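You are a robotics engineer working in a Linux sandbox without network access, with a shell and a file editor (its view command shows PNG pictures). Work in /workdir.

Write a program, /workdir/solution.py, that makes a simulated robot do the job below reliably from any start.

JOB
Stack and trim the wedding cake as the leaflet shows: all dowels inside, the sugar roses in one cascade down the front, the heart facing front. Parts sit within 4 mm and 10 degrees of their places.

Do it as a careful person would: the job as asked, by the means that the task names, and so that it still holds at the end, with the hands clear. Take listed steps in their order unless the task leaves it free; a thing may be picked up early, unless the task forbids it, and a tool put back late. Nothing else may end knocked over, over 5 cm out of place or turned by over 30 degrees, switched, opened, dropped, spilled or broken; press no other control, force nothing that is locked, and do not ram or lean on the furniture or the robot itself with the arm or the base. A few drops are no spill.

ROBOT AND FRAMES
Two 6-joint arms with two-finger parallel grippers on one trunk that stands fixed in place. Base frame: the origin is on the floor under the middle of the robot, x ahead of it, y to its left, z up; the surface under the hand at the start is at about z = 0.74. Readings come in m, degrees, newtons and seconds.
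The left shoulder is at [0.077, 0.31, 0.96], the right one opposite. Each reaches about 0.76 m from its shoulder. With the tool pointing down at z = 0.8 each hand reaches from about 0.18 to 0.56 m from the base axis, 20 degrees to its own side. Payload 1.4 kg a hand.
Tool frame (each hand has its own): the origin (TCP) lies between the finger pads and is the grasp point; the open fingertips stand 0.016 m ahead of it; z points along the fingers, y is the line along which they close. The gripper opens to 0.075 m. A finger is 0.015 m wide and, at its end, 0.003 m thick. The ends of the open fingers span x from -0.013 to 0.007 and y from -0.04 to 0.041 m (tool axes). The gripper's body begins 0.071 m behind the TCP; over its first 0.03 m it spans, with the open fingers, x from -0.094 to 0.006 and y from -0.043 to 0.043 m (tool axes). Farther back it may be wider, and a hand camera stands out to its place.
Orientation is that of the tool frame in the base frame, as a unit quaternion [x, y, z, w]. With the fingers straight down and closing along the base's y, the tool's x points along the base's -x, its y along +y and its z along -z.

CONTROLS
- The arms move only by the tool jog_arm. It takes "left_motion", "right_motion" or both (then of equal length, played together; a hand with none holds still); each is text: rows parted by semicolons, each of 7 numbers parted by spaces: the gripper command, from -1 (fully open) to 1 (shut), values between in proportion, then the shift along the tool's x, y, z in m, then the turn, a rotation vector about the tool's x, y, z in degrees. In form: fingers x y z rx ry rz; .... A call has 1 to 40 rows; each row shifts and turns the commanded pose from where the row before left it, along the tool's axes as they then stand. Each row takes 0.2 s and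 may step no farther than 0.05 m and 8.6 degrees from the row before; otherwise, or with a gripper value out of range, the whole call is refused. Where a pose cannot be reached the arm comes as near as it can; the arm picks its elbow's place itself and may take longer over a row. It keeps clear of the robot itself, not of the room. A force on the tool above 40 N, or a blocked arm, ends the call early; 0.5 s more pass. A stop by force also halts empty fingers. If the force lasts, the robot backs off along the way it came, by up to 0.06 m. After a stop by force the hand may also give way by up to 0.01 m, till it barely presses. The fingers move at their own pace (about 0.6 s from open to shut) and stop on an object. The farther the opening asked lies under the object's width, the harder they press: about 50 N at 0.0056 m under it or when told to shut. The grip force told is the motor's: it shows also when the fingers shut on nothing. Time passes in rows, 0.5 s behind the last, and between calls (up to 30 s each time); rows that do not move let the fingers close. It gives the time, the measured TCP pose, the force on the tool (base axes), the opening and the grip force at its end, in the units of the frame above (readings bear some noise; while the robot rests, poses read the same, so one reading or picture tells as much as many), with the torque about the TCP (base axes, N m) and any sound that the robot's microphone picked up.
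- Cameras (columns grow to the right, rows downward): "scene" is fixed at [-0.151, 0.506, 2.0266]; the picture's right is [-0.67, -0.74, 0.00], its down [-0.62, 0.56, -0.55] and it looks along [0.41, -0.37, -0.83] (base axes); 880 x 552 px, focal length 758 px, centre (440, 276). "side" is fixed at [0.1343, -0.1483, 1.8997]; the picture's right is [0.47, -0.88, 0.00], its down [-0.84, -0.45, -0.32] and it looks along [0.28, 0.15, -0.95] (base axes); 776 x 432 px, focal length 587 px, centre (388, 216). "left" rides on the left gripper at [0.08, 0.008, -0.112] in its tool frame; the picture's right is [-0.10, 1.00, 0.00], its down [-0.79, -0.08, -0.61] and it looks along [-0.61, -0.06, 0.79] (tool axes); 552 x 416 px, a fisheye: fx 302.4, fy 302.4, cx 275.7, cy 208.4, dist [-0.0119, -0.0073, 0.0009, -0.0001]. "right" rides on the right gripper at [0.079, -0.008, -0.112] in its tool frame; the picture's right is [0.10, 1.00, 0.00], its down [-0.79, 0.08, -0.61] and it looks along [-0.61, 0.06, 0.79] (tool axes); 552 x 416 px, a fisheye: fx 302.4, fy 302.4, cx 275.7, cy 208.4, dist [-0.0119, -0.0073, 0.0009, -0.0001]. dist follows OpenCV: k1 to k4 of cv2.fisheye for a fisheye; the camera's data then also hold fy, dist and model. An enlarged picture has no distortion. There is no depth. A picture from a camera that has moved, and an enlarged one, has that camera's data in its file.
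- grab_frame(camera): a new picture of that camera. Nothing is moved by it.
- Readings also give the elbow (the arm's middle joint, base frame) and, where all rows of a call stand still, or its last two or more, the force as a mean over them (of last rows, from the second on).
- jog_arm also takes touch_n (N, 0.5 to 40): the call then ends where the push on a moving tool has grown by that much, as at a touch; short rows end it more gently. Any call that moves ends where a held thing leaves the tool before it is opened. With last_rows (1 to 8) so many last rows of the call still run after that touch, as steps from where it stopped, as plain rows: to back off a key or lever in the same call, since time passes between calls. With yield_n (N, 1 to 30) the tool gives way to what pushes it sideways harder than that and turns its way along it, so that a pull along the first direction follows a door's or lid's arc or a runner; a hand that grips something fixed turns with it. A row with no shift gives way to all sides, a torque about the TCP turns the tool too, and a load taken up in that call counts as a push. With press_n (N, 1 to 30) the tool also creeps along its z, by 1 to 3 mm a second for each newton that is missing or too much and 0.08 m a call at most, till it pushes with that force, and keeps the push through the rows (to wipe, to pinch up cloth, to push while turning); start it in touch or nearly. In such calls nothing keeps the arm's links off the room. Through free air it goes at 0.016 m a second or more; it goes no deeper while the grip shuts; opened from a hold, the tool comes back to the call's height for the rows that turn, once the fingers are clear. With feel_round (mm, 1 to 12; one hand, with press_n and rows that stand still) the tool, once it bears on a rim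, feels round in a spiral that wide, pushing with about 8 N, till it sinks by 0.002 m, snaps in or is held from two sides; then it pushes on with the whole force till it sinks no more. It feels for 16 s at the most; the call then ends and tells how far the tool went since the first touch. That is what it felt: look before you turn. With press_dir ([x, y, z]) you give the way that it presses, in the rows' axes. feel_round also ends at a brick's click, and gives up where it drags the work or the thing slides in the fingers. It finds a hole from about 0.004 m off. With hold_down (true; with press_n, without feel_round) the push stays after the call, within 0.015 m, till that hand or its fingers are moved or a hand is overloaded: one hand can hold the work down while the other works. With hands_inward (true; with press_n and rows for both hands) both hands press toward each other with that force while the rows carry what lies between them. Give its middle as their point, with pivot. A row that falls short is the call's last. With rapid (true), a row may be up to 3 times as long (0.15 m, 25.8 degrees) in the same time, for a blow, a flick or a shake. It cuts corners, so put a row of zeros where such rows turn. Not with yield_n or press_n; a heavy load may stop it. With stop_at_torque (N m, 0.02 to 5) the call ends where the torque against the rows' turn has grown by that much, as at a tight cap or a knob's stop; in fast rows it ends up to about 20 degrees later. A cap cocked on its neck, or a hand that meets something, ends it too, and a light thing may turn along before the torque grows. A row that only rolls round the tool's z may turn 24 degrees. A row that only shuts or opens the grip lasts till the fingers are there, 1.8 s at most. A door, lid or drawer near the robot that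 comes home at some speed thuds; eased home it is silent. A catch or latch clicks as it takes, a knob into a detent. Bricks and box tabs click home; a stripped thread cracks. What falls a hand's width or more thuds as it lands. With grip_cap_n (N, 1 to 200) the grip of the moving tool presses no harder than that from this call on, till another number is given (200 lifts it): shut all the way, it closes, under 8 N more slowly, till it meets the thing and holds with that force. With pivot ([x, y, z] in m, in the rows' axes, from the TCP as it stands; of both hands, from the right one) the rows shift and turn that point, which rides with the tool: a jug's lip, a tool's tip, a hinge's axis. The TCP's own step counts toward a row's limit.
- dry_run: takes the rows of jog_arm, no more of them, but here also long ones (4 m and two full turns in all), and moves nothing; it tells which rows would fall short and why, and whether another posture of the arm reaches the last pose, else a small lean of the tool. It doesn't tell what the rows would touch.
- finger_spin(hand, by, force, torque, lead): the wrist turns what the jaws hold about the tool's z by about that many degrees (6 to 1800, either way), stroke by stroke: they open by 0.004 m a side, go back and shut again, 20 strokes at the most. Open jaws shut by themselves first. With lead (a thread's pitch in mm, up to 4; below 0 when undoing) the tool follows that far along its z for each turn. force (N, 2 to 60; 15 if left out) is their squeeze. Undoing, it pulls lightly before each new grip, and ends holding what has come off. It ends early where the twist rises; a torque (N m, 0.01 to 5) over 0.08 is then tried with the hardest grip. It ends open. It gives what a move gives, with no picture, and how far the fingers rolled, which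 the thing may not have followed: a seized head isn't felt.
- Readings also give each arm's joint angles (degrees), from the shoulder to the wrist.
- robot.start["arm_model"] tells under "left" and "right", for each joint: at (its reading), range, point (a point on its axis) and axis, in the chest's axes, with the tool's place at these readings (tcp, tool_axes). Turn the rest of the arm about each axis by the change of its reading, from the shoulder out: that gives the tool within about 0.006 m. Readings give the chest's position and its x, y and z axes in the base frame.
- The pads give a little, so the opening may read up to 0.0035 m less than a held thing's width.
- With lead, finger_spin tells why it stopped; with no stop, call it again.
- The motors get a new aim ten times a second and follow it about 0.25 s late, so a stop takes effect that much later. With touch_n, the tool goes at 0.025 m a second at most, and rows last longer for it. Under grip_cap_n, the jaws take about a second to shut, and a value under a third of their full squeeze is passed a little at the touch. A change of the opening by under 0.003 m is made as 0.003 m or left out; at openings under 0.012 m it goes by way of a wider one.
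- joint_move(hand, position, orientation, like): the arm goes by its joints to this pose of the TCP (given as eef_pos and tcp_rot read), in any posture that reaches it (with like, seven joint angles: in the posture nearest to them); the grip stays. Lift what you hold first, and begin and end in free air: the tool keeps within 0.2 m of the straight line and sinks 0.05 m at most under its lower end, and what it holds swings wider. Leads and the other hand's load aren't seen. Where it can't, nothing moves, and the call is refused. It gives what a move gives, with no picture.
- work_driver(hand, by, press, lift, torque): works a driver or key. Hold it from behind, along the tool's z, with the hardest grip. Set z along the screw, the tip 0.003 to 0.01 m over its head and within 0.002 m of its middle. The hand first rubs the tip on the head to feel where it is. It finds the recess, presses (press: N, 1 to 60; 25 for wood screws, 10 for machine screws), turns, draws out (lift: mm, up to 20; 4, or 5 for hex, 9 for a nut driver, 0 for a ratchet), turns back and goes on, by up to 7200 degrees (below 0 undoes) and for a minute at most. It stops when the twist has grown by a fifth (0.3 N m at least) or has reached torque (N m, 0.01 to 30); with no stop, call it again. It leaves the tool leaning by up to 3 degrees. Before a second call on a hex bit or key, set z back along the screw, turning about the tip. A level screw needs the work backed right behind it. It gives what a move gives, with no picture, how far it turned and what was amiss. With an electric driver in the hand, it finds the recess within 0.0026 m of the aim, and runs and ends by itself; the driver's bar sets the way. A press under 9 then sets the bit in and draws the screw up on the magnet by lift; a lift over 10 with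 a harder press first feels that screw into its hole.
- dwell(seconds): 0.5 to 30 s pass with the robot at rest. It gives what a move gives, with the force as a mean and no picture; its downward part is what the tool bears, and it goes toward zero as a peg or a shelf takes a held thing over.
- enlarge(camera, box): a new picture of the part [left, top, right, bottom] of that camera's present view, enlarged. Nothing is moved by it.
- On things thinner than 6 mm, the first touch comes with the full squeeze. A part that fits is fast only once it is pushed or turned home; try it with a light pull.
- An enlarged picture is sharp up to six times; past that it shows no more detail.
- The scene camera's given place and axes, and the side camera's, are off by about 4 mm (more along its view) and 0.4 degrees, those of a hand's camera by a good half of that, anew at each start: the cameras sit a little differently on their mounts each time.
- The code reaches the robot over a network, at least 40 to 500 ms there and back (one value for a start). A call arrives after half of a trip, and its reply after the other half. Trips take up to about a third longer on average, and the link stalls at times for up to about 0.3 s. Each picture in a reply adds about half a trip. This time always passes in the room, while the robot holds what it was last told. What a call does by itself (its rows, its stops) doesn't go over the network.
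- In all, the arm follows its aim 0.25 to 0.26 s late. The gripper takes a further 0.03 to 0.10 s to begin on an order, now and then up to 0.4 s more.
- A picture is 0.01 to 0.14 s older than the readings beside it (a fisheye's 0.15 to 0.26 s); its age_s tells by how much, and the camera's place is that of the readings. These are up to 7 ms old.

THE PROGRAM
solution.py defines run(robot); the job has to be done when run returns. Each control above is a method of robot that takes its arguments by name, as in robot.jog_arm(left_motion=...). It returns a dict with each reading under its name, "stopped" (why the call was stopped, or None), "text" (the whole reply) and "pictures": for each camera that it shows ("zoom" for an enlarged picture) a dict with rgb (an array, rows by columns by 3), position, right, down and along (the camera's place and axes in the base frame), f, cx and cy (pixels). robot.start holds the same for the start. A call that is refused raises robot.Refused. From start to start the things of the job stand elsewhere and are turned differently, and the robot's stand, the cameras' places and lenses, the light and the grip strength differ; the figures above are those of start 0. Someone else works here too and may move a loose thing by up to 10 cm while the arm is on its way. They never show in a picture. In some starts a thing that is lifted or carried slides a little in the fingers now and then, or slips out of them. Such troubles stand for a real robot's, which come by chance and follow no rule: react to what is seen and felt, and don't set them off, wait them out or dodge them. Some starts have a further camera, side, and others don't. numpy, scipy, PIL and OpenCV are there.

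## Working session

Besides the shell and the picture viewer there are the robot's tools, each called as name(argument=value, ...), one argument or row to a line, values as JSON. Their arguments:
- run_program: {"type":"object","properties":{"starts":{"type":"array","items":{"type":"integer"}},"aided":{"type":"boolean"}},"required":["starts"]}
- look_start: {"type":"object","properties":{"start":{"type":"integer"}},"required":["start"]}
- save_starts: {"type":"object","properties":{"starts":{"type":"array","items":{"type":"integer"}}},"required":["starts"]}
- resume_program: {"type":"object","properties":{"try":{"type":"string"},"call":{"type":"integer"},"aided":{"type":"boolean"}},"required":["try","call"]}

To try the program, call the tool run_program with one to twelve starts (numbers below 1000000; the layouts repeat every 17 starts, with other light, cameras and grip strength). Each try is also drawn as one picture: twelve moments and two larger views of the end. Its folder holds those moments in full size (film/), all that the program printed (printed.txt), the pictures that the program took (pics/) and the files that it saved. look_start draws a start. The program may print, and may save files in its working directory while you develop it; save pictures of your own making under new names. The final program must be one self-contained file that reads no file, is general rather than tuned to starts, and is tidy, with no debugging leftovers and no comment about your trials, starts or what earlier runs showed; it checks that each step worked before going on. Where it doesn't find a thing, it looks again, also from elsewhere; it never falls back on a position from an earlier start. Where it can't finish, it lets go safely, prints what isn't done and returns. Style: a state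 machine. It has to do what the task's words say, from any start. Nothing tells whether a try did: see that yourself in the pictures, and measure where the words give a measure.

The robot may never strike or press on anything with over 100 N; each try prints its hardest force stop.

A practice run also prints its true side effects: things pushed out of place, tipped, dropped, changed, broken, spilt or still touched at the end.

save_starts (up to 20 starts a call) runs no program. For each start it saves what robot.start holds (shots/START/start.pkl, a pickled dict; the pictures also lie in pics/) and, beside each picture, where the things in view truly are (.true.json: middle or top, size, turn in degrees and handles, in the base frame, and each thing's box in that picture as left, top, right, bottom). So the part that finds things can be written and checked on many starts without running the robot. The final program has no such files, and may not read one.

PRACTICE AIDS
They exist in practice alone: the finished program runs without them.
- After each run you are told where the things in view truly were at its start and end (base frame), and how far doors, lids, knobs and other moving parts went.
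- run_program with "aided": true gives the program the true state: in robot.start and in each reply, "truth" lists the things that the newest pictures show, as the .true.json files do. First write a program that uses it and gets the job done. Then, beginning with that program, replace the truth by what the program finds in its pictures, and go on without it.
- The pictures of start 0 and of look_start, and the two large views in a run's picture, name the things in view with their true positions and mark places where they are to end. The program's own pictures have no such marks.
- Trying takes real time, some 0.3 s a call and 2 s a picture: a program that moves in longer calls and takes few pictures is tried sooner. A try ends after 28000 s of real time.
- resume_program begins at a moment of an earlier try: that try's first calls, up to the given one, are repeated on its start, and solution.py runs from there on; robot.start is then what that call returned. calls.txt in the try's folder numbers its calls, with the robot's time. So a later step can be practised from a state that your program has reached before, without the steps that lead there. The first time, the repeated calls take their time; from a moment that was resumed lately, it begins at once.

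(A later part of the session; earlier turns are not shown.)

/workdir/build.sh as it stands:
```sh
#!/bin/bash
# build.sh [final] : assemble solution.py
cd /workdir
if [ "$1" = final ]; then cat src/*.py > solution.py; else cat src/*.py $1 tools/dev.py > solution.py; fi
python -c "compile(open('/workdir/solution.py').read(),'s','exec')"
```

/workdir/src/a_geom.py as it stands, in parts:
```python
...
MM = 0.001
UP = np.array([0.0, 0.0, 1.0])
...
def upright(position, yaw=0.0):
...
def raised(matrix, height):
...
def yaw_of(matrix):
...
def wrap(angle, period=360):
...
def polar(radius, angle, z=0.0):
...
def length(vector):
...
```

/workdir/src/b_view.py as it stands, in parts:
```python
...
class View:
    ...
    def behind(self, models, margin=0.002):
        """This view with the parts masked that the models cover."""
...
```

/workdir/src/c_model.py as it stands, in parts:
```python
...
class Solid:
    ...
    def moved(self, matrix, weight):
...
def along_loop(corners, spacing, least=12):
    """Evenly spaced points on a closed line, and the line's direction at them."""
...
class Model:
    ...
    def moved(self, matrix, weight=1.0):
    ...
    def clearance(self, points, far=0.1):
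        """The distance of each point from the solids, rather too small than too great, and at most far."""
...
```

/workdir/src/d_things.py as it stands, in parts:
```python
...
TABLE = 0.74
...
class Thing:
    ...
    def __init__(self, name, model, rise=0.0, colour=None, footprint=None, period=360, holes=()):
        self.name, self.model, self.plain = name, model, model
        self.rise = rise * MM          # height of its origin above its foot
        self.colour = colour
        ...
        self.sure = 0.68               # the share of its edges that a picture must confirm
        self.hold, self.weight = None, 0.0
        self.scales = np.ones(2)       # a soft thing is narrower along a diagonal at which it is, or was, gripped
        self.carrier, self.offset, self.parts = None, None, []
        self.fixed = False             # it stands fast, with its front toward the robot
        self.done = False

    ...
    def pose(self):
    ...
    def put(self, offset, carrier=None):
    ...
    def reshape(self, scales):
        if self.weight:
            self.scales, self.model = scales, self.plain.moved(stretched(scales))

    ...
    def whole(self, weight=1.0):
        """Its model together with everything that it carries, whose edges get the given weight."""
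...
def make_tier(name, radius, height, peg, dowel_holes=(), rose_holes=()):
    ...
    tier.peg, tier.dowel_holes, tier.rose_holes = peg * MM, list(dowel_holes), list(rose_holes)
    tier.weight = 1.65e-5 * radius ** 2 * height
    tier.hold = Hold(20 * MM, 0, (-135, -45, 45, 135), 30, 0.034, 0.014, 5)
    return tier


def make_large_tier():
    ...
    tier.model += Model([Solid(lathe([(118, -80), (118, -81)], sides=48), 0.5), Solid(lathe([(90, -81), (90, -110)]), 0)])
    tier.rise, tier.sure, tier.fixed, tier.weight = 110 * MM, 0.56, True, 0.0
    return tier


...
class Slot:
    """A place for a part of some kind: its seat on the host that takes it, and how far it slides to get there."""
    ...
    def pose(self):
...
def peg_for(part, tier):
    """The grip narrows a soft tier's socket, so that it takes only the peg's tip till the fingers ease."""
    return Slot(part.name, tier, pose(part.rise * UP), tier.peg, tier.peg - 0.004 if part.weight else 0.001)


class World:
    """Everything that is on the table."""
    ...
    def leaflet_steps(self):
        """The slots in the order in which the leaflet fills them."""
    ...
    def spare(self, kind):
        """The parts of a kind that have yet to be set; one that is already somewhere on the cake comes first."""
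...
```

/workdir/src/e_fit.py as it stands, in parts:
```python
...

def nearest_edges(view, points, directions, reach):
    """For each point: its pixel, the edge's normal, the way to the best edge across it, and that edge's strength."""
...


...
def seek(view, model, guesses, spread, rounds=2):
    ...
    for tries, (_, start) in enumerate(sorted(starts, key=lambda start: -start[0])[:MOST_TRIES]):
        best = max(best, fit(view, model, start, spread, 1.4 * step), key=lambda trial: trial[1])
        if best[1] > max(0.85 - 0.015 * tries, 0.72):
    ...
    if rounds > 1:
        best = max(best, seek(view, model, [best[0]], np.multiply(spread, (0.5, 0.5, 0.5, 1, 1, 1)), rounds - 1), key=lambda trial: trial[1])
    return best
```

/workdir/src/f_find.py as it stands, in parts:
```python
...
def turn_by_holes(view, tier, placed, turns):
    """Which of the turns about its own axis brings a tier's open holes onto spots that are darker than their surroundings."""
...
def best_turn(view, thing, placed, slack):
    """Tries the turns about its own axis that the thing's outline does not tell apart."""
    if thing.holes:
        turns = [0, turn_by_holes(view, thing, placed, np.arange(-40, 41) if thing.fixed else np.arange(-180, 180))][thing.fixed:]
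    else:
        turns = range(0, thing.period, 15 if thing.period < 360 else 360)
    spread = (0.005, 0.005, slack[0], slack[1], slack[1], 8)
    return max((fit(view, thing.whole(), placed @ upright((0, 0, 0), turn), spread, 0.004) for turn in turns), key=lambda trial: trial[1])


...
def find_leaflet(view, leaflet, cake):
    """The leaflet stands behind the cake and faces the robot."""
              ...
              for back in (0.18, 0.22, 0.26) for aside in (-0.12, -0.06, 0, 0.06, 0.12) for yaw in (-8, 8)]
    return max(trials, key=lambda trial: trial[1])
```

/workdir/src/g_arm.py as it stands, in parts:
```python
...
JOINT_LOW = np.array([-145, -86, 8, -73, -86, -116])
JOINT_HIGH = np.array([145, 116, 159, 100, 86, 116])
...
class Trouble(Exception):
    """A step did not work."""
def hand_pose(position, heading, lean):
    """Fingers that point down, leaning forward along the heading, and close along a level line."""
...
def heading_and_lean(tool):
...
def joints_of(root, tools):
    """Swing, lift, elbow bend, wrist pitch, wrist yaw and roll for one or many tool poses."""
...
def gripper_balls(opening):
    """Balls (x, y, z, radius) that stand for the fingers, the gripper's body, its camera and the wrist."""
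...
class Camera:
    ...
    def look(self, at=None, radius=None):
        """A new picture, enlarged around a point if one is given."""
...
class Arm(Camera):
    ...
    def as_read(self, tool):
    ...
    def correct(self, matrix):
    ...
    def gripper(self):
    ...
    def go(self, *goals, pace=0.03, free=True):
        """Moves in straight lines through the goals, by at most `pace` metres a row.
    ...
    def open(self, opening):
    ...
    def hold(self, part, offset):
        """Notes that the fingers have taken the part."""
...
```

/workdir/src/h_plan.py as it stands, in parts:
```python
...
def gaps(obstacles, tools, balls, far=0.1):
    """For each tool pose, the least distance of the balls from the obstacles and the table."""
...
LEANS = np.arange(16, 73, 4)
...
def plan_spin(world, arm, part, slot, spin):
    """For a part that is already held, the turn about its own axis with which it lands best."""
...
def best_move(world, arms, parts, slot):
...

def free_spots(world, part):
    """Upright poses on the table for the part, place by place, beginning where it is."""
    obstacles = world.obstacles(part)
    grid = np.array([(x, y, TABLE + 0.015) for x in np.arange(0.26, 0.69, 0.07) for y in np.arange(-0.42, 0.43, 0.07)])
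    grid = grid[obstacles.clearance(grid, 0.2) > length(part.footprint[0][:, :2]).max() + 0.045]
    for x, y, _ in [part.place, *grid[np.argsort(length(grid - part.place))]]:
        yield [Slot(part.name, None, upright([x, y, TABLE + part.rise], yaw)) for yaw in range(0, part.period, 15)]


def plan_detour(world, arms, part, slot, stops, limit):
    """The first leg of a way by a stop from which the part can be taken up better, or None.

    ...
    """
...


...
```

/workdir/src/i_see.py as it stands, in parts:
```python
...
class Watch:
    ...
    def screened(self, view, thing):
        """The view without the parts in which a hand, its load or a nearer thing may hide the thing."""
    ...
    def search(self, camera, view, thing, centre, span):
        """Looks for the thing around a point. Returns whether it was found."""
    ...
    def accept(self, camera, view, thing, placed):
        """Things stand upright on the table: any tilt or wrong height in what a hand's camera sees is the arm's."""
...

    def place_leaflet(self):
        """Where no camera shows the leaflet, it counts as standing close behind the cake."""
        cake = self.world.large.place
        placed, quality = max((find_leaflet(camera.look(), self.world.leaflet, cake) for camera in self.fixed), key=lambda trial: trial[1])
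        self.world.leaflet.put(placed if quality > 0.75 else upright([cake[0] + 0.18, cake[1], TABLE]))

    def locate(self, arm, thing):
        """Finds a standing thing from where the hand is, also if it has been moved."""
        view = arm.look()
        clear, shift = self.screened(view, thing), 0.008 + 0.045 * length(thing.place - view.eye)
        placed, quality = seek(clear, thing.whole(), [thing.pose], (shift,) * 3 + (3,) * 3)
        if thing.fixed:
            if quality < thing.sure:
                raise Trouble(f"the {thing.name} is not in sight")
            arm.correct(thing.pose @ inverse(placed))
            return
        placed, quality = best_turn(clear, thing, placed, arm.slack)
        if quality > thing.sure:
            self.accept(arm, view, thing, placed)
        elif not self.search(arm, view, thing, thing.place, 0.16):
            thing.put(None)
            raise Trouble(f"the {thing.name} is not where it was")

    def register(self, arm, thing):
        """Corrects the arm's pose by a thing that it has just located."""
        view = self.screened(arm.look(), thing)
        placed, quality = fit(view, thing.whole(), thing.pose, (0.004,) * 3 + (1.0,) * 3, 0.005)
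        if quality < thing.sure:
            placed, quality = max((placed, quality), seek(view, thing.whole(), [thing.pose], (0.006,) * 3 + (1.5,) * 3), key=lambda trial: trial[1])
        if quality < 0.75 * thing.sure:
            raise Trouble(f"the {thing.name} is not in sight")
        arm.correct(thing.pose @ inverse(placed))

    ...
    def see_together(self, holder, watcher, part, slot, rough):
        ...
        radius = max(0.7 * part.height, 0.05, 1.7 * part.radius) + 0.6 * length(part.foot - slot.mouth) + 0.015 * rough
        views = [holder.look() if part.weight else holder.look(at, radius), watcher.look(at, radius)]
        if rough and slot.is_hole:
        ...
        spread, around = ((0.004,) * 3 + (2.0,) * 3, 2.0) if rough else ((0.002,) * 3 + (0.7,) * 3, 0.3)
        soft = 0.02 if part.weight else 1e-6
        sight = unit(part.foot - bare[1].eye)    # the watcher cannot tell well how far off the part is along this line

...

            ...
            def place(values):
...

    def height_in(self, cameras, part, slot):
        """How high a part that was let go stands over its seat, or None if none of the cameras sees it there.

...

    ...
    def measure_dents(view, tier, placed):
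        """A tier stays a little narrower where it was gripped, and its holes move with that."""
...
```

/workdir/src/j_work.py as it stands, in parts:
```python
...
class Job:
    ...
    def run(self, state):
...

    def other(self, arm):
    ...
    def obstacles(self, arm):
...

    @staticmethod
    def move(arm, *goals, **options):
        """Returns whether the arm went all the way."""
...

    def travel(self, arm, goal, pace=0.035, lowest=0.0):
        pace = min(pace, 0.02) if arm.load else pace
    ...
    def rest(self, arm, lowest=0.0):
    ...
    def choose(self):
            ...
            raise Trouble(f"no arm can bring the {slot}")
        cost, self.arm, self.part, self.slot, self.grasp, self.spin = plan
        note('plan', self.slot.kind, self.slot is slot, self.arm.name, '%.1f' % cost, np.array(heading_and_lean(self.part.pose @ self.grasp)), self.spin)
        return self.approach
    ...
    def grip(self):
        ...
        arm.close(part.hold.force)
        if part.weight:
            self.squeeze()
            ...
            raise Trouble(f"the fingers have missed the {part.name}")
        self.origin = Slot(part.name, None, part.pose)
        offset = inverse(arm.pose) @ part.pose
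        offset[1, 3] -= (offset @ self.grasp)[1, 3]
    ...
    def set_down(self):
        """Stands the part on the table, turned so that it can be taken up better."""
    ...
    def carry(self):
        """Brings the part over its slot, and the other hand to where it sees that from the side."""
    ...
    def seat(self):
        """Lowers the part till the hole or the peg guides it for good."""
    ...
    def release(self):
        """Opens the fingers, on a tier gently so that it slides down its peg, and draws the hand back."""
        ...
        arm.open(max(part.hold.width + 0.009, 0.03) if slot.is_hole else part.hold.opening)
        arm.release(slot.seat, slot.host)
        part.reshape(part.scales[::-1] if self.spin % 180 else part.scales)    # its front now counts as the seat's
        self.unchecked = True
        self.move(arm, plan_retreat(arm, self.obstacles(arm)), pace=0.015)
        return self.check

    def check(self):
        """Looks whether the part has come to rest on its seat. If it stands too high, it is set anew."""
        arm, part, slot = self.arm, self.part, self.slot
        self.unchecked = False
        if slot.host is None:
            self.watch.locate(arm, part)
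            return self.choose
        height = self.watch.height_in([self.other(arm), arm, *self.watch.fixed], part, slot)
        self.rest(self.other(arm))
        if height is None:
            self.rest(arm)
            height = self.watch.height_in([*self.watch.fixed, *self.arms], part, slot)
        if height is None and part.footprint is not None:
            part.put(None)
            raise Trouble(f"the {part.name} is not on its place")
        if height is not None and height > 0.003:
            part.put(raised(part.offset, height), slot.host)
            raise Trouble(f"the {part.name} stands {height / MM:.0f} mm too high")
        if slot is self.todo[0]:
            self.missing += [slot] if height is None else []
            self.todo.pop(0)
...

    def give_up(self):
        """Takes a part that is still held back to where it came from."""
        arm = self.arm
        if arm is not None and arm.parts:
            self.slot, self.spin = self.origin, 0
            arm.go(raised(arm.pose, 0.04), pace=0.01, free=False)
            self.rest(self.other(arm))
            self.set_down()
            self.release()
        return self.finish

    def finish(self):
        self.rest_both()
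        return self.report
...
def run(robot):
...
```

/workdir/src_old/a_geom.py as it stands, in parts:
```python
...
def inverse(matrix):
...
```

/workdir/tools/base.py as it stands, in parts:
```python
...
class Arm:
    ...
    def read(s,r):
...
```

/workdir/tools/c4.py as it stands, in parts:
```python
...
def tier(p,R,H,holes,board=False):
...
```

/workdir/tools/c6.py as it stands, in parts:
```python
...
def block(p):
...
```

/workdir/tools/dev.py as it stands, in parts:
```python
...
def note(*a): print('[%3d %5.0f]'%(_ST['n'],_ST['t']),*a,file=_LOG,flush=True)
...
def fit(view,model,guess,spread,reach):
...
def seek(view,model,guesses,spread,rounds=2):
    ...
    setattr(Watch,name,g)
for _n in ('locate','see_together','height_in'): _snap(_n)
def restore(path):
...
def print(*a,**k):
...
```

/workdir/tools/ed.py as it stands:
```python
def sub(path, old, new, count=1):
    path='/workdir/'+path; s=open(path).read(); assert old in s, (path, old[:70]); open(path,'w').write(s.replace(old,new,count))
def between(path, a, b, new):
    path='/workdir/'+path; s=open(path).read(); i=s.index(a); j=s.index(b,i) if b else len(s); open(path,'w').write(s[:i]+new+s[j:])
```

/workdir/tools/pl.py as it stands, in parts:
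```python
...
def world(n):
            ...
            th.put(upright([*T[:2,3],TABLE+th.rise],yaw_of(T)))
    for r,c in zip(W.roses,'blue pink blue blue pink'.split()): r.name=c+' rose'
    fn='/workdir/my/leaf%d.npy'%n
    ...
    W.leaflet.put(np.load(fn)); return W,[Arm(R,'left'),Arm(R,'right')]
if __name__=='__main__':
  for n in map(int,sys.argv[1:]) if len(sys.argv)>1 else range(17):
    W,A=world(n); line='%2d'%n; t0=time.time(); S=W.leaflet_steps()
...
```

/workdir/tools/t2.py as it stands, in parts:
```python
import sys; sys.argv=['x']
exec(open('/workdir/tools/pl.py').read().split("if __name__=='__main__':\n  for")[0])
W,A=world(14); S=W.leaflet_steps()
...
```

```bash
cd /workdir && python - <<'E'
import sys,re; sys.path.insert(0,'tools')
from ed import *
# soft flag
sub('src/d_things.py',"""        self.hold, self.weight = None, 0.0
        self.scales = np.ones(2)       # a soft thing is narrower along a diagonal at which it is, or was, gripped
""","""        self.hold = None
        self.weight = 0.0              # in newtons, where it is enough to bend the arm
        self.soft = False
        self.scales = np.ones(2)       # a soft thing is narrower along a diagonal at which it is, or was, gripped
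""")
sub('src/d_things.py',"        self.fixed = False             # it stands fast, with its front toward the robot\n","        self.is_reference = False      # both arms take their bearings from it; its front is toward the robot\n")
sub('src/d_things.py',"        if self.weight:\n","        if self.soft:\n")
sub('src/d_things.py',"    tier.weight = 1.65e-5 * radius ** 2 * height\n","    tier.soft, tier.weight = True, 1.65e-5 * radius ** 2 * height\n")
sub('src/d_things.py',"tier.rise, tier.sure, tier.fixed, tier.weight = 110 * MM, 0.56, True, 0.0","tier.rise, tier.sure, tier.is_reference = 110 * MM, 0.56, True")
sub('src/d_things.py',"if part.weight else 0.001","if part.soft else 0.001")
sub('src/f_find.py',"""        turns = [0, turn_by_holes(view, thing, placed, np.arange(-40, 41) if thing.fixed else np.arange(-180, 180))][thing.fixed:]
""","""        turns = [0, turn_by_holes(view, thing, placed, np.arange(-180, 180))]
""")
sub('src/f_find.py',"    if thing.holes:\n","""    if thing.is_reference:
        turns = [turn_by_holes(view, thing, placed, np.arange(-40, 41))]
    elif thing.holes:
""")
sub('src/i_see.py',"holder.look() if part.weight else","holder.look() if part.soft else")
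sub('src/i_see.py',"soft = 0.02 if part.weight else 1e-6","soft = 0.02 if part.soft else 1e-6")
between('src/i_see.py',"    def place_leaflet","    def register",'''    def place_leaflet(self):
        """The leaflet only has to be kept clear of; if no camera shows it, that goes for all the room close behind the cake."""
        cake, leaflet = self.world.large.place, self.world.leaflet
        for camera in (*self.fixed, *self.arms):
            placed, quality = find_leaflet(camera.look(), leaflet, cake)
            if quality > 0.75:
                return leaflet.put(placed)
        return leaflet.put(upright([cake[0] + 0.18, cake[1], TABLE]))

    def locate(self, arm, thing):
        """Finds a standing thing from where the hand is, also if it has been moved."""
        view, before = arm.look(), thing.pose
        clear, shift = self.screened(view, thing), 0.008 + 0.045 * length(thing.place - view.eye)
        placed, quality = seek(clear, thing.whole(), [before], (shift,) * 3 + (3,) * 3)
        if not thing.is_reference:
            placed, quality = best_turn(clear, thing, placed, arm.slack)
        if quality > thing.sure and thing.is_reference:
            arm.correct(before @ inverse(placed))
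        elif quality > thing.sure:
            self.accept(arm, view, thing, placed)
        elif thing.is_reference:
            any(self.search(camera, camera.look(), thing, thing.place, 0.16) for camera in (*self.fixed, arm))
            if length(thing.place - before[:3, 3]) > 0.025:
                raise Trouble(f"the {thing.name} has been moved")
            thing.put(before)
            raise Trouble(f"the {thing.name} is not in sight")
        elif not self.search(arm, view, thing, thing.place, 0.16):
            thing.put(None)
            raise Trouble(f"the {thing.name} is not where it was")

''')
between('src/i_see.py',"    def height_in","    @staticmethod\n    def measure_dents",'''    def off_seat(self, cameras, part, slot):
        """How high a part that was let go stands over its seat and by how many quarter turns it is off.

        None if none of the cameras sees it there. A dowel that is all the way in does not show.
        """
        cake = self.world.large
        for camera in cameras:
            view = camera.look(slot.mouth, max(0.06, 1.7 * part.radius))
            clear = self.screened(view, cake)
            placed, quality = fit(clear, cake.whole(), cake.pose, (0.002,) * 3 + (0.3,) * 3, 0.004)
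            if quality < cake.sure:
                placed = best_of((placed, quality), seek(clear, cake.whole(), [cake.pose], (0.008,) * 3 + (1.0,) * 3))[0]
            view.move(cake.pose @ inverse(placed))
            view, trials = view.behind([arm.gripper() for arm in self.arms]), []
            for height, turn in itertools.product(np.arange(0, slot.depth + 0.004, 0.004), range(0, part.period, 90)):
                guess = slot.pose @ upright(height * UP, turn)
                model = part.model + slot.host.model.moved(inverse(guess) @ slot.host.pose, 0)
                placed, quality = fit(view, model, guess, (0.0005, 0.0005, 0.002, 0.5, 0.5, 2), 0.003)
                trials.append((placed, quality - 0.1 * bool(turn), turn))
            placed, quality, turn = best_of(*trials)
            height = placed[2, 3] - slot.pose[2, 3]
            note('heights', np.array([t[1] for t in trials[:9]]) * 10, 'best %.2f at %.1f yaw %.1f' % (quality, 1000 * height, wrap(yaw_of(placed) - yaw_of(slot.pose))), camera.name)
            if quality > (0.85 if height > 0.003 or turn else 0.5) * part.sure:
                if part.soft:
                    self.measure_dents(view, part, placed)
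                return height, turn
            if "dowel" in part.name:
                return 0.0, 0
        note('UNSEEN')
        return None

''')
sub('src/i_see.py','by how many quarter turns it is off.','by what right angle it is turned from it.')
sub('src/e_fit.py','''def nearest_edges''','''def best_of(*trials):
    """Of some results of fits, the one that the picture confirms best."""
    return max(trials, key=lambda trial: trial[1])


def nearest_edges''')
sub('src/e_fit.py',"best = max(best, fit(view, model, start, spread, 1.4 * step), key=lambda trial: trial[1])","best = best_of(best, fit(view, model, start, spread, 1.4 * step))")
sub('src/e_fit.py',"best = max(best, seek(view, model, [best[0]], np.multiply(spread, (0.5, 0.5, 0.5, 1, 1, 1)), rounds - 1), key=lambda trial: trial[1])","best = best_of(best, seek(view, model, [best[0]], np.multiply(spread, (0.5, 0.5, 0.5, 1, 1, 1)), rounds - 1))")
sub('src/f_find.py',"return max((fit(view, thing.whole(), placed @ upright((0, 0, 0), turn), spread, 0.004) for turn in turns), key=lambda trial: trial[1])","return best_of(*(fit(view, thing.whole(), placed @ upright((0, 0, 0), turn), spread, 0.004) for turn in turns))")
sub('src/f_find.py',"    return max(trials, key=lambda trial: trial[1])","    return best_of(*trials)")
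sub('src/i_see.py',"placed, quality = max((placed, quality), seek(view, thing.whole(), [thing.pose], (0.006,) * 3 + (1.5,) * 3), key=lambda trial: trial[1])","placed, quality = best_of((placed, quality), seek(view, thing.whole(), [thing.pose], (0.006,) * 3 + (1.5,) * 3))")

# work
between('src/j_work.py',"    @staticmethod\n    def move","    def travel",'''    def move(self, arm, *goals, **options):
        """Returns whether the arm went all the way."""
        joints = joints_of(arm.root, arm.as_read(goals[-1]))
        if np.any((joints < JOINT_LOW - 4) | (joints > JOINT_HIGH + 4)):
            raise Trouble(f"the {arm.name} arm cannot reach so far")
        stopped = arm.go(*goals, **options) or ""
        self.check_grip()
        if "force" in stopped or "block" in stopped:
            raise Trouble(f"the {arm.name} arm has met something")
        return not stopped

    def check_grip(self):
        """A part that slips out right at its slot may have gone home; elsewhere it has to be found anew."""
        arm, part, slot = self.arm, self.part, self.slot
        if arm is not None and arm.parts and arm.opening < 0.5 * part.hold.width:
            miss = part.foot - slot.mouth if slot.host is not None else np.ones(3)
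            if length(miss[:2]) < 0.008 and (miss[2] < 0 or not slot.is_hole):
                self.count_as_set()
            else:
                arm.release(None)
            raise Trouble(f"the {part.name} has slipped out of the fingers")

    def count_as_set(self):
        """From now on the part's front is that of its seat, however it was spun."""
        self.arm.release(self.slot.seat, self.slot.host)
        self.part.reshape(self.part.scales[::-1] if self.spin % 180 else self.part.scales)
        self.unchecked = True

''')
sub('src/j_work.py',"""        arm.release(slot.seat, slot.host)
        part.reshape(part.scales[::-1] if self.spin % 180 else part.scales)    # its front now counts as the seat's
        self.unchecked = True
""","""        self.count_as_set()
""")
s=open('src/j_work.py').read().replace('part.weight','part.soft'); open('src/j_work.py','w').write(s)
sub('src/j_work.py',"        self.origin = Slot(part.name, None, part.pose)\n","        self.origin = Slot(part.name, None, part.pose) if part.carrier is None else next(free_spots(self.world, part))[0]\n")
between('src/j_work.py',"    def check(self)","        if slot is self.todo[0]:",'''    def check(self):
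        """Looks whether the part has come to rest on its seat. If it stands too high or the wrong way round, it is set anew."""
        arm, part, slot = self.arm, self.part, self.slot
        self.unchecked = False
        if slot.host is None:
            self.watch.locate(arm, part)
            return self.choose
        seen = self.watch.off_seat([self.other(arm), arm, *self.watch.fixed], part, slot)
        self.rest(self.other(arm))
        if seen is None:
            self.rest(arm)
            seen = self.watch.off_seat([*self.watch.fixed, *self.arms], part, slot)
        if seen is None and part.footprint is not None:
            part.put(None)
            raise Trouble(f"the {part.name} is not on its place")
        height, turn = seen or (0.0, 0)
        if height > 0.003 or turn:
            part.put(slot.seat @ upright(height * UP, turn), slot.host)
            raise Trouble(f"the {part.name} stands {height / MM:.0f} mm too high and is turned by {turn} degrees")
''')
sub('src/j_work.py',"self.missing += [slot] if height is None else []","self.missing += [] if seen else [slot]")
between('src/j_work.py',"    def give_up","    def finish",'''    def give_up(self):
        """Lowers a part that is still held onto the table, near where it came from."""
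        arm = self.arm
        if arm is not None and arm.parts:
            self.slot = self.origin
            self.spin = plan_spin(self.world, arm, self.part, self.slot, 0)
            arm.go(raised(arm.pose, 0.04), pace=0.01, free=False)
            self.rest(self.other(arm))
            self.set_down()
            self.release()
        return self.finish

''')
sub('src/j_work.py',"""        cost, self.arm, self.part, self.slot, self.grasp, self.spin = plan
        note('plan', self.slot.kind, self.slot is slot, self.arm.name, '%.1f' % cost,""","""        self.arm, self.part, self.slot, self.grasp, self.spin = plan[1:]
        note('plan', self.slot.kind, self.slot is slot, self.arm.name, '%.1f' % plan.cost,""")
between('src/h_plan.py',"def free_spots","def plan_detour",'''def free_spots(world, part):
    """Upright poses on the table for the part, place by place, the nearest first."""
    grid = np.array([(x, y, TABLE + 0.015) for x in np.arange(0.26, 0.69, 0.07) for y in np.arange(-0.42, 0.43, 0.07)])
    grid = grid[world.obstacles(part).clearance(grid, 0.2) > max(part.radius, 0.015) + 0.045]
    for x, y, _ in [part.place] * (part.carrier is None) + list(grid[np.argsort(length(grid - part.place))]):
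        yield [Slot(part.name, None, upright([x, y, TABLE + part.rise], yaw)) for yaw in range(0, part.period, 15)]


''')
sub('tools/dev.py',"('locate','see_together','height_in')","('locate','see_together','off_seat')")
E
grep -n "\.fixed\|\.weight" src/*.py; ./build.sh
```

```text
src/c_model.py:8:        self.points, self.weight = np.asarray(points, float).reshape(-1, 3), weight
src/c_model.py:14:        return Solid(carry(matrix, self.points), self.weight * weight, self.planes @ inverse(matrix))
src/c_model.py:93:        loops = [(solid.outline(eye), solid.weight, index) for index, solid in enumerate(self.solids) if solid.weight]
src/d_things.py:28:        self.weight = 0.0              # in newtons, where it is enough to bend the arm
src/d_things.py:95:    tier.soft, tier.weight = True, 1.65e-5 * radius ** 2 * height
src/g_arm.py:250:        self.load = part.weight
src/i_see.py:8:        self.world, self.fixed, self.arms = world, fixed, arms
src/i_see.py:61:        for camera in (*self.fixed, *self.arms):
src/i_see.py:79:            any(self.search(camera, camera.look(), thing, thing.place, 0.16) for camera in (*self.fixed, arm))
src/j_work.py:143:        self.watch.survey(self.world.unknown(), [*self.watch.fixed, *self.arms])
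src/j_work.py:150:        watch.survey(world.unknown(), [*watch.fixed, *self.arms])
src/j_work.py:154:                watch.survey(world.unknown(), [arm, *watch.fixed])
src/j_work.py:292:        seen = self.watch.off_seat([self.other(arm), arm, *self.watch.fixed], part, slot)
src/j_work.py:296:            seen = self.watch.off_seat([*self.watch.fixed, *self.arms], part, slot)
```

```bash
cd /workdir && cat > x/e7.py <<'E'
def experiment(job,R):
    W=job.world; W.small.put(pose(W.small.rise*UP),W.medium); W.small.reshape(W.small.scales[::-1])
    job.run(job.check)
E
./build.sh x/e7.py && ls runs/044_start208/ck | sort -n | tail -4; echo /workdir/runs/044_start208/ck/627.pkl > resume.txt; python - <<'E'
import pickle,pickletools
E
```

```text
624.pkl
625.pkl
627.pkl
629.pkl
```

resume_program(
  try="044_start208",
  call=627,
)

```text
start 208: the program ran to its end; ended at 1026 s after 39 calls; force stops 0; side effects: none; picture: runs/046_start208/film.png
truly, at the start (base frame, m): long dowel middle [0.618, 0.209, 0.786], turned -101.0 degrees; long dowel middle [0.609, 0.16, 0.786], turned -101.0 degrees; long dowel middle [0.6, 0.111, 0.786], turned -101.0 degrees; long dowel middle [0.591, 0.062, 0.786], turned -101.0 degrees; medium cake tier middle [0.323, 0.122, 0.786], turned -16.0 degrees; short dowel middle [0.565, 0.194, 0.777], turned -101.0 degrees; short dowel middle [0.555, 0.144, 0.777], turned -101.0 degrees; short dowel middle [0.546, 0.095, 0.777], turned -101.0 degrees; small cake tier middle [0.505, -0.52, 0.78], turned -160.0 degrees; blue sugar rose middle [0.447, -0.273, 0.775], turned -99.0 degrees; pink sugar rose middle [0.438, -0.332, 0.775], turned -99.0 degrees; blue sugar rose middle [0.429, -0.392, 0.775],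 turned -99.0 degrees; pink sugar rose middle [0.389, -0.295, 0.775], turned -99.0 degrees; blue sugar rose middle [0.38, -0.354, 0.775], turned -99.0 degrees; heart topper middle [0.602, -0.362, 0.78], turned -16.0 degrees; sugar flower block middle [0.412, -0.328, 0.754], turned -99.0 degrees
truly, at the end (base frame, m): long dowel middle [0.482, -0.067, 0.812], turned -130.0 degrees; long dowel middle [0.417, -0.132, 0.812], turned -134.0 degrees; long dowel middle [0.482, -0.132, 0.812], turned -137.0 degrees; long dowel middle [0.418, -0.068, 0.812], turned -130.0 degrees; medium cake tier middle [0.45, -0.1, 0.896], turned -89.0 degrees; short dowel middle [0.478, -0.1, 0.883], turned -119.0 degrees; short dowel middle [0.435, -0.076, 0.883], turned -134.0 degrees; short dowel middle [0.436, -0.125, 0.883], turned -59.0 degrees; small cake tier middle [0.45, -0.1, 0.952], turned -90.0 degrees; blue sugar rose middle [0.401, -0.027, 0.847], turned -144.0 degrees; pink sugar rose middle [0.371, -0.062, 0.847], turned -110.0 degrees; blue sugar rose middle [0.363, -0.107, 0.847], turned -80.0 degrees; pink sugar rose middle [0.393, -0.106, 0.909], turned -110.0 degrees; blue sugar rose middle [0.413, -0.144, 0.909], turned -69.0 degrees; heart topper middle [0.449, -0.1, 1.008], turned 90.0 degrees; sugar flower block middle [0.411, -0.328, 0.754], turned -98.0 degrees
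In step 'check': the heart stands -0 mm too high and is turned by 90 degrees.
The cake is finished.
```

```bash
cd /workdir && cut -c1-170 runs/046_start208/log.txt | grep -v "  go\|register"
```

```text
[627     0] ===== check
[628     0] heights [5.7 6.5 2.4 1.5 2.5 1.9 2.2 1.1 1.8] best 0.65 at -0.1 yaw 90.6 left
[629   959] PRINT In step 'check': the heart stands -0 mm too high and is turned by 90 degrees.
[629   959] ===== recover
[631   963] ===== survey
[632   968] ===== choose
[632   968] plan heart True right 3.0 [ 0.4 52. ] 180
[632   968] ===== approach
[634   972] locate right large tier q 0.88 [-0.3  0.5  0.5] [0.5 0.2 0.4] at [455.8 -95.4 850. ] 0.4 corr [ 4.9  3.4 -4.7] [ 0.7  0.5 -2.9]
[634   972] ===== grip
[639   979] grasp miss [-5.   0.  -3.9]
[641   981] grasp miss [-0.3 -0.1  0.1]
[642   984] close right w 21.8 11.4
[643   986] ===== carry
[645   992] locate right large tier q 0.89 [-1.4 -3.2 -3. ] [-0.  -0.9  1.2] at [455.8 -95.4 850. ] 0.4 corr [ 8.5  4.7 -0.8] [ 1.1  0.2 -1.2]
[646   993] post [1.5 1.7 1.7 1.8] [-20.  45.]
[649   998] locate left large tier q 0.91 [ 12.  -13.8  22.2] [-2.6 -3.8  0.6] at [455.8 -95.4 850. ] 0.4 corr [ 7.7 10.1 -9. ] [2.  3.1 2.1]
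[651   998] see_together q [87 88 82 80] sq [100. 100.] off [-0.2  3.3 26.7] lean 51.8 H [0.4 0.1 0.3]
[651   998] miss [ 5.1  0.3 28.9] tilt 0.9 yaw -1.1
[654  1002] see_together q [89 89 73 80] sq [100. 100.] off [-0.2  2.8 26.6] lean 51.6 H [-0.2  0.2  0.4]
[654  1002] miss [-0.8 -0.9 10.4] tilt 0.9 yaw 0.2
[654  1002] ===== align
[657  1005] see_together q [87 95 72 81] sq [100. 100.] off [-0.1  2.5 26.6] lean 51.4 H [-0.3 -0.2  0. ]
[657  1005] miss [ 0.8 -0.2  4.9] tilt 0.6 yaw -0.1
[657  1005] ===== enter
[660  1008] see_together q [91 92 76 82] sq [100. 100.] off [-0.1  2.3 26.5] lean 51.4 H [0.  0.1 0. ]
[660  1008] miss [-0.5  0.2 -9.3] tilt 0.9 yaw 0.1
[660  1008] ===== seat
[661  1011] ===== release
[663  1015] ===== check
[664  1015] heights [7.8 5.6 3.4 2.4 3.3 1.9 2.9 1.6 3. ] best 0.78 at 0.1 yaw -0.3 left
[665  1021] ===== choose
[665  1021] ===== finish
[666  1026] PRINT The cake is finished.
[666  1026] cpu 4
```

```bash
cd /workdir && python - <<'E'
import sys; sys.path.insert(0,'tools')
from ed import *
sub('src/j_work.py','''raise Trouble(f"the {part.name} stands {height / MM:.0f} mm too high and is turned by {turn} degrees")''','''raise Trouble(f"the {part.name} " + ("faces the wrong way" if turn else f"stands {height / MM:.0f} mm too high"))''')
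E
grep "===== carry" runs/045_start210/log.txt | head -7; cat > x/e8.py <<'E'
def experiment(job,R):
    W=job.world; W.large.put(pose([-0.03,0.08,0])@W.large.pose); job.todo=job.todo[:2]
    job.origin=next(free_spots(W,job.part))[0]
    job.run(job.carry)
E
./build.sh x/e8.py; n=$(grep "===== carry" runs/045_start210/log.txt | sed -n 6p | sed -E 's/^\[ *([0-9]+).*/\1/'); echo $n; echo /workdir/runs/045_start210/ck/$n.pkl > resume.txt
```

```text
[ 22    30] ===== carry
[ 67    82] ===== carry
[100   126] ===== carry
[139   173] ===== carry
[181   228] ===== carry
[223   281] ===== carry
[259   327] ===== carry
223
```

resume_program(
  try="045_start210",
  call=223,
)

```text
start 210: the program ran to its end; ended at 376 s after 80 calls; force stops 0; side effects: none; picture: runs/047_start210/film.png
truly, at the start (base frame, m): long dowel middle [0.549, 0.301, 0.786], turned -86.0 degrees; long dowel middle [0.552, 0.251, 0.786], turned -86.0 degrees; long dowel middle [0.556, 0.201, 0.786], turned -86.0 degrees; long dowel middle [0.559, 0.151, 0.786], turned -86.0 degrees; medium cake tier middle [0.324, 0.238, 0.786], turned -18.0 degrees; short dowel middle [0.501, 0.272, 0.777], turned -86.0 degrees; short dowel middle [0.504, 0.223, 0.777], turned -86.0 degrees; short dowel middle [0.507, 0.173, 0.777], turned -86.0 degrees; small cake tier middle [0.374, -0.364, 0.78], turned 82.0 degrees; blue sugar rose middle [0.532, -0.226, 0.775], turned -76.0 degrees; pink sugar rose middle [0.546, -0.285, 0.775], turned -76.0 degrees; blue sugar rose middle [0.56, -0.343, 0.775], turned -76.0 degrees; pink sugar rose middle [0.487, -0.268, 0.775], turned -76.0 degrees; blue sugar rose middle [0.501, -0.326, 0.775], turned -76.0 degrees; heart topper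 middle [0.251, -0.439, 0.78], turned 58.0 degrees; sugar flower block middle [0.52, -0.291, 0.754], turned -76.0 degrees
truly, at the end (base frame, m): long dowel middle [0.368, -0.018, 0.812], turned -140.0 degrees; long dowel middle [0.433, -0.082, 0.812], turned -130.0 degrees; long dowel middle [0.368, -0.082, 0.812], turned -119.0 degrees; medium cake tier middle [0.4, -0.05, 0.896], turned -91.0 degrees; short dowel middle [0.498, 0.273, 0.777], turned -87.0 degrees; short dowel middle [0.43, -0.051, 0.883], turned -107.0 degrees; short dowel middle [0.385, -0.075, 0.883], turned -165.0 degrees; small cake tier middle [0.374, -0.364, 0.78], turned 82.0 degrees; blue sugar rose middle [0.532, -0.226, 0.775], turned -76.0 degrees; pink sugar rose middle [0.546, -0.285, 0.775], turned -76.0 degrees; blue sugar rose middle [0.56, -0.343, 0.775], turned -76.0 degrees; pink sugar rose middle [0.487, -0.268, 0.775], turned -76.0 degrees; blue sugar rose middle [0.501, -0.326, 0.775], turned -76.0 degrees; heart topper middle [0.251, -0.439, 0.78], turned 58.0 degrees; sugar flower block middle [0.52, -0.291, 0.754], turned -76.0 degrees; dowel block middle [0.526, 0.225, 0.754], turned -87.0 degrees
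In step 'carry': the large tier has been moved.
The cake is finished.
```

```bash
cd /workdir && cat > x/e9.py <<'E'
def experiment(job,R):
    W=job.world; p=job.part; home=(p.offset,p.carrier)
    p.put(pose([0,0,-0.02]),W.rack if 'dowel' in p.name else W.block); job.origin=next(free_spots(W,p))[0]; p.put(*home)
    job.run(job.give_up)
E
./build.sh x/e9.py; grep "===== align" runs/045_start210/log.txt | sed -n '6,12p';
```

```text
[192   244] ===== align
[234   294] ===== align
[270   342] ===== align
[306   389] ===== align
[352   455] ===== align
[408   528] ===== align
[444   577] ===== align
```

```bash
cd /workdir && echo /workdir/runs/045_start210/ck/408.pkl > resume.txt
```

```text
(no output)
```

resume_program(
  try="045_start210",
  call=408,
)

```text
start 210: the program ran to its end; ended at 549 s after 7 calls; force stops 0; side effects: none; picture: runs/048_start210/film.png
truly, at the start (base frame, m): long dowel middle [0.549, 0.301, 0.786], turned -86.0 degrees; long dowel middle [0.552, 0.251, 0.786], turned -86.0 degrees; long dowel middle [0.556, 0.201, 0.786], turned -86.0 degrees; long dowel middle [0.559, 0.151, 0.786], turned -86.0 degrees; medium cake tier middle [0.324, 0.238, 0.786], turned -18.0 degrees; short dowel middle [0.501, 0.272, 0.777], turned -86.0 degrees; short dowel middle [0.504, 0.223, 0.777], turned -86.0 degrees; short dowel middle [0.507, 0.173, 0.777], turned -86.0 degrees; small cake tier middle [0.374, -0.364, 0.78], turned 82.0 degrees; blue sugar rose middle [0.532, -0.226, 0.775], turned -76.0 degrees; pink sugar rose middle [0.546, -0.285, 0.775], turned -76.0 degrees; blue sugar rose middle [0.56, -0.343, 0.775], turned -76.0 degrees; pink sugar rose middle [0.487, -0.268, 0.775], turned -76.0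 degrees; blue sugar rose middle [0.501, -0.326, 0.775], turned -76.0 degrees; heart topper middle [0.251, -0.439, 0.78], turned 58.0 degrees; sugar flower block middle [0.52, -0.291, 0.754], turned -76.0 degrees
truly, at the end (base frame, m): medium cake tier middle [0.4, -0.05, 0.896], turned -91.0 degrees; short dowel middle [0.387, -0.024, 0.883], turned -139.0 degrees; short dowel middle [0.429, -0.051, 0.883], turned -106.0 degrees; short dowel middle [0.386, -0.076, 0.883], turned -167.0 degrees; small cake tier middle [0.401, -0.05, 0.952], turned -180.0 degrees; blue sugar rose middle [0.532, -0.226, 0.775], turned -76.0 degrees; pink sugar rose middle [0.546, -0.285, 0.775], turned -76.0 degrees; blue sugar rose middle [0.445, -0.279, 0.763], turned -130.0 degrees; pink sugar rose middle [0.487, -0.268, 0.775], turned -76.0 degrees; blue sugar rose middle [0.501, -0.326, 0.775], turned -76.0 degrees; heart topper middle [0.251, -0.439, 0.78], turned 58.0 degrees; sugar flower block middle [0.52, -0.291, 0.754], turned -76.0 degrees; dowel block middle [0.526, 0.225, 0.754], turned -87.0 degrees
Not done: blue rose on the large tier, pink rose on the large tier, blue rose on the large tier, pink rose on the medium tier, blue rose on the medium tier, heart on the small tier.
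```

```bash
cd /workdir && cat > tools/mc.py <<'E'
"""planner on mixed layouts: mc.py from to"""
exec(open('/workdir/tools/pl.py').read().split("if __name__=='__main__':\n  for n")[0])
import contextlib,io
with contextlib.redirect_stdout(io.StringIO()): BASE=[world(n) for n in range(17)]
def sample(seed):
    g=np.random.default_rng(seed); n=g.integers(17); W0,A=BASE[n]; W=World(); W.large.put(W0.large.pose); W.leaflet.put(W0.leaflet.pose)
    for r,c in zip(W.roses,'blue pink blue blue pink'.split()): r.name=c+' rose'
    for key in ('rack','block','medium','small','heart'):
        th=getattr(W,key)
        for k in range(3000):
            V=BASE[g.integers(17)][0]; o=getattr(V,key); p=o.place+(W.large.place-V.large.place)*[0,g.uniform(),0]+[*g.normal(0,0.025,2),0]
            yaw=yaw_of(o.pose)+g.normal(0,6) if key in('rack','block') else g.uniform(-180,180)
            if p[0]<0.25 or abs(p[1])>0.56 or length((p-A[int(p[1]<0)].root)[:2])>(0.69 if key=='small' else 0.58): continue
            T=upright(p,yaw); pts=carry(T,along_loop(th.footprint[0],0.01)[0])
            if W.obstacles().clearance(np.vstack([pts,pts*[1,1,0]+[0,0,0.775]])).min()>0.03: th.put(T); break
        else: return sample(seed+100000)
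    return W,A
if __name__=='__main__':
  for seed in range(int(sys.argv[1]),int(sys.argv[2])):
    W,A=sample(seed); S=W.leaflet_steps(); line='%3d c%s'%(seed,W.large.place[:2]*100); t0=time.time()
    for a in A: a.opening=0.014
    for slot in S:
      where=W.spare(slot.kind)[0].place[:2]*100
      for leg in range(3):
        P=best_move(W,A,W.spare(slot.kind),slot); c=P.cost
        if P.cost>3 and 'dowel' not in slot.kind:
            stops=free_spots(W,P.part) if not slot.is_hole else [[s for s in S[S.index(slot)+1:] if s.kind==slot.kind and s.host is slot.host]]
            P=plan_detour(W,A,P.part,slot,stops,min(P.cost-1.5,20)) or P
        if P.cost>5.5 or leg==2: line+=' |%s%s %s %s%.1f lean %.0f'%(slot.kind[:7],'' if P.slot is slot else '*',where,P.arm.name[0],P.cost,heading_and_lean(P.grasp)[1])
        P.part.put(P.slot.seat,P.slot.host)
        if P.slot is slot: P.part.done=True; break
    print(line,'%.0fs'%(time.time()-t0),flush=True)
E
(timeout 560 python tools/mc.py 0 30 > my/mc_a.txt 2>&1 & timeout 560 python tools/mc.py 30 60 > my/mc_b.txt 2>&1; wait); cat my/mc_a.txt my/mc_b.txt
```

```text
  0 c[45. -5.] 20s
  1 c[ 45. -10.] 20s
  2 c[45. -5.] 40s
  3 c[40. -5.] |heart [ 27. -42.] linf lean 16 47s
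  4 c[ 45. -10.] 34s
  5 c[ 45. -10.] 19s
  6 c[40.  5.] 42s
  7 c[45.  0.] 24s
  8 c[ 45. -10.] |heart [ 58. -46.] linf lean 16 50s
  9 c[40.  5.] 48s
 10 c[40. -5.] 23s
 11 c[ 45. -10.] 20s
 12 c[40.  5.] 27s
 13 c[50.  0.] |heart [ 37. -13.] l5.6 lean 52 28s
 14 c[ 45. -10.] 36s
 15 c[50.  0.] |heart [ 34. -16.] l5.6 lean 52 30s
 16 c[45. -5.] 20s
 30 c[40. 10.] 36s
 31 c[45. -5.] 21s
 32 c[45. -5.] 22s
 33 c[45. -5.] 39s
 34 c[40. 10.] 20s
 35 c[40. 10.] 34s
 36 c[40. -5.] |heart [ 56. -51.] linf lean 16 46s
 37 c[ 45. -10.] 28s
 38 c[ 45. -10.] 17s
 39 c[45.  0.] |blue ro [ 56. -28.] l5.5 lean 52 23s
 40 c[45. -5.] 22s
 41 c[ 45. -10.] 34s
 42 c[40. 10.] 25s
 43 c[ 45. -10.] 38s
 44 c[ 45. -10.] 20s
 45 c[50.  0.] |heart [ 60. -42.] r5.6 lean 52 26s
 46 c[ 45. -10.] 50s
 47 c[40. 10.] 20s
```

```bash
cd /workdir && cat > tools/mh.py <<'E'
exec(open('/workdir/tools/mc.py').read().split("if __name__=='__main__':\n  for seed")[0])
np.set_printoptions(linewidth=200)
for seed in map(int,sys.argv[1:]):
    W,A=sample(seed); S=W.leaflet_steps()
    for slot in S[:-1]:
        p=W.spare(slot.kind)[0]; p.put(slot.seat,slot.host); p.done=True
    part=W.heart; hold=part.hold; print(seed,'heart',part.place*100,yaw_of(part.pose),'block',W.block.place*100,yaw_of(W.block.pose)); arm=A[1]
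    for heading in (-90,0,90,180):
        G=np.array([hand_pose(polar(-hold.short,heading,hold.height),heading,lean) for lean in LEANS]); T=part.pose@G
        J=joints_of(arm.root,T); room=np.minimum(J-JOINT_LOW,JOINT_HIGH-J)
        print('  h %4.0f'%wrap(heading+yaw_of(part.pose)),'room',room.min(-1),'joint',room.argmin(-1)); print('         gap ',gaps(W.obstacles(part),T,gripper_balls(hold.opening))*1000)
E
python tools/mh.py 3 8 36
```

```text
3 heart [ 27. -42.  74.] -80.86522429869224 block [ 48. -35.  77.] -0.2694511241777384
  h -171 room [-26. -28. -31. -33. -35. -37. -39. -42. -44. -46. -48. -50. -52. -54. -56.] joint [5 5 5 5 5 5 5 5 5 5 5 5 5 5 5]
         gap  [ 12.  12.  12.  12.  12.  13.   8.  -2.  -7.  -7.  -7. -13. -23. -32. -42.]
  h  -81 room [27. 24. 22. 20. 18. 16. 15. 14. 13. 12. 12. 12. 12. 13. 14.] joint [2 2 2 2 2 2 2 2 2 2 2 2 2 2 4]
         gap  [ 12.  12.  12.  12.  12.  13.  13.  13.  14.   7.  -3. -13. -23. -32. -42.]
  h    9 room [26. 23. 20. 18. 15. 13. 10.  8.  7.  5.  4.  3.  2.  2.  2.] joint [2 2 2 2 2 2 2 2 2 2 2 2 2 2 2]
         gap  [-19. -27. -30. -29. -28. -28. -27. -27. -27. -27. -27. -27. -27. -33. -42.]
  h   99 room [-17. -19. -22. -25. -28. -30. -33. -36. -38. -41. -43. -46. -49. -51. -53.] joint [5 5 5 5 5 5 5 5 5 5 5 5 5 5 5]
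         gap  [ 12.  12.  12.  12.  12.  13.  13.  13.  14.   7.  -3. -13. -23. -32. -42.]
8 heart [ 58. -46.  74.] -14.335449303615176 block [ 59. -32.  77.] 2.353549374834519
  h -104 room [ -8.  -8.  -8.  -8.  -8.  -8.  -8.  -8.  -8.  -8.  -8.  -8. -11. -15. -20.] joint [2 2 2 2 2 2 2 2 2 2 2 2 3 3 3]
         gap  [ 12.  12.  12.  12.  12.  13.   8.  -2. -12. -21. -31. -41. -33. -32. -42.]
  h  -14 room [26. 37. 46. 54. 60. 66. 68. 69. 69. 62. 54. 46. 38. 30. 22.] joint [2 2 2 2 2 1 1 1 3 3 3 3 3 3 3]
         gap  [ 12.  12.  12.  12.  12.  13.  13.  13.  13.   7.  -3. -13. -23. -32. -42.]
  h   76 room [ -8.  -8.  -8.  -8.  -8.  -8.  -8.  -8.  -8.  -9. -12. -15. -19. -24. -30.] joint [2 2 2 2 2 2 2 2 2 3 3 3 3 3 3]
         gap  [ 12.  12.  12.  12.  12.  13.  13.  13.  14.   7.  -3. -13. -23. -32. -42.]
  h  166 room [-61. -61. -61. -62. -62. -62. -62. -62. -62. -62. -63. -63. -63. -63. -63.] joint [5 5 5 5 5 5 5 5 5 5 5 5 5 5 5]
         gap  [ 12.  12.  12.  12.  12.  13.  13.  13.  14.   7.  -3. -13. -23. -32. -42.]
36 heart [ 56. -51.  74.] -26.970110051354425 block [ 48. -38.  77.] 9.37234380324451
  h -117 room [ -8.  -8.  -8.  -8.  -8.  -8.  -8.  -8.  -8. -10. -13. -17. -21. -25. -31.] joint [2 2 2 2 2 2 2 2 2 3 3 3 3 3 3]
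         gap  [ 12.  12.  12.  12.  12.  13.  13.  13.  14.   7.  -3. -13. -23. -32. -42.]
  h  -27 room [24. 35. 45. 52. 59. 66. 68. 69. 69. 62. 54. 46. 38. 31. 23.] joint [2 2 2 2 2 2 1 1 1 3 3 3 3 3 3]
         gap  [ 12.  12.  12.  12.  12.  13.   8.  -2. -12. -19. -19. -20. -23. -32. -42.]
  h   63 room [ -8.  -8.  -8.  -8.  -8.  -8.  -8.  -8.  -8.  -8.  -8.  -8.  -9. -13. -18.] joint [2 2 2 2 2 2 2 2 2 2 2 2 3 3 3]
         gap  [ 12.  12.  12.  12.  12.  13.  13.  13.  14.   7.  -3. -13. -23. -32. -42.]
  h  153 room [-60. -60. -60. -61. -61. -61. -61. -61. -62. -62. -62. -62. -63. -63. -63.] joint [5 5 5 5 5 5 5 5 5 5 5 5 5 5 5]
         gap  [ 12.  12.  12.  12.  12.  13.  13.  13.  14.   7.  -3. -13. -23. -32. -42.]
```

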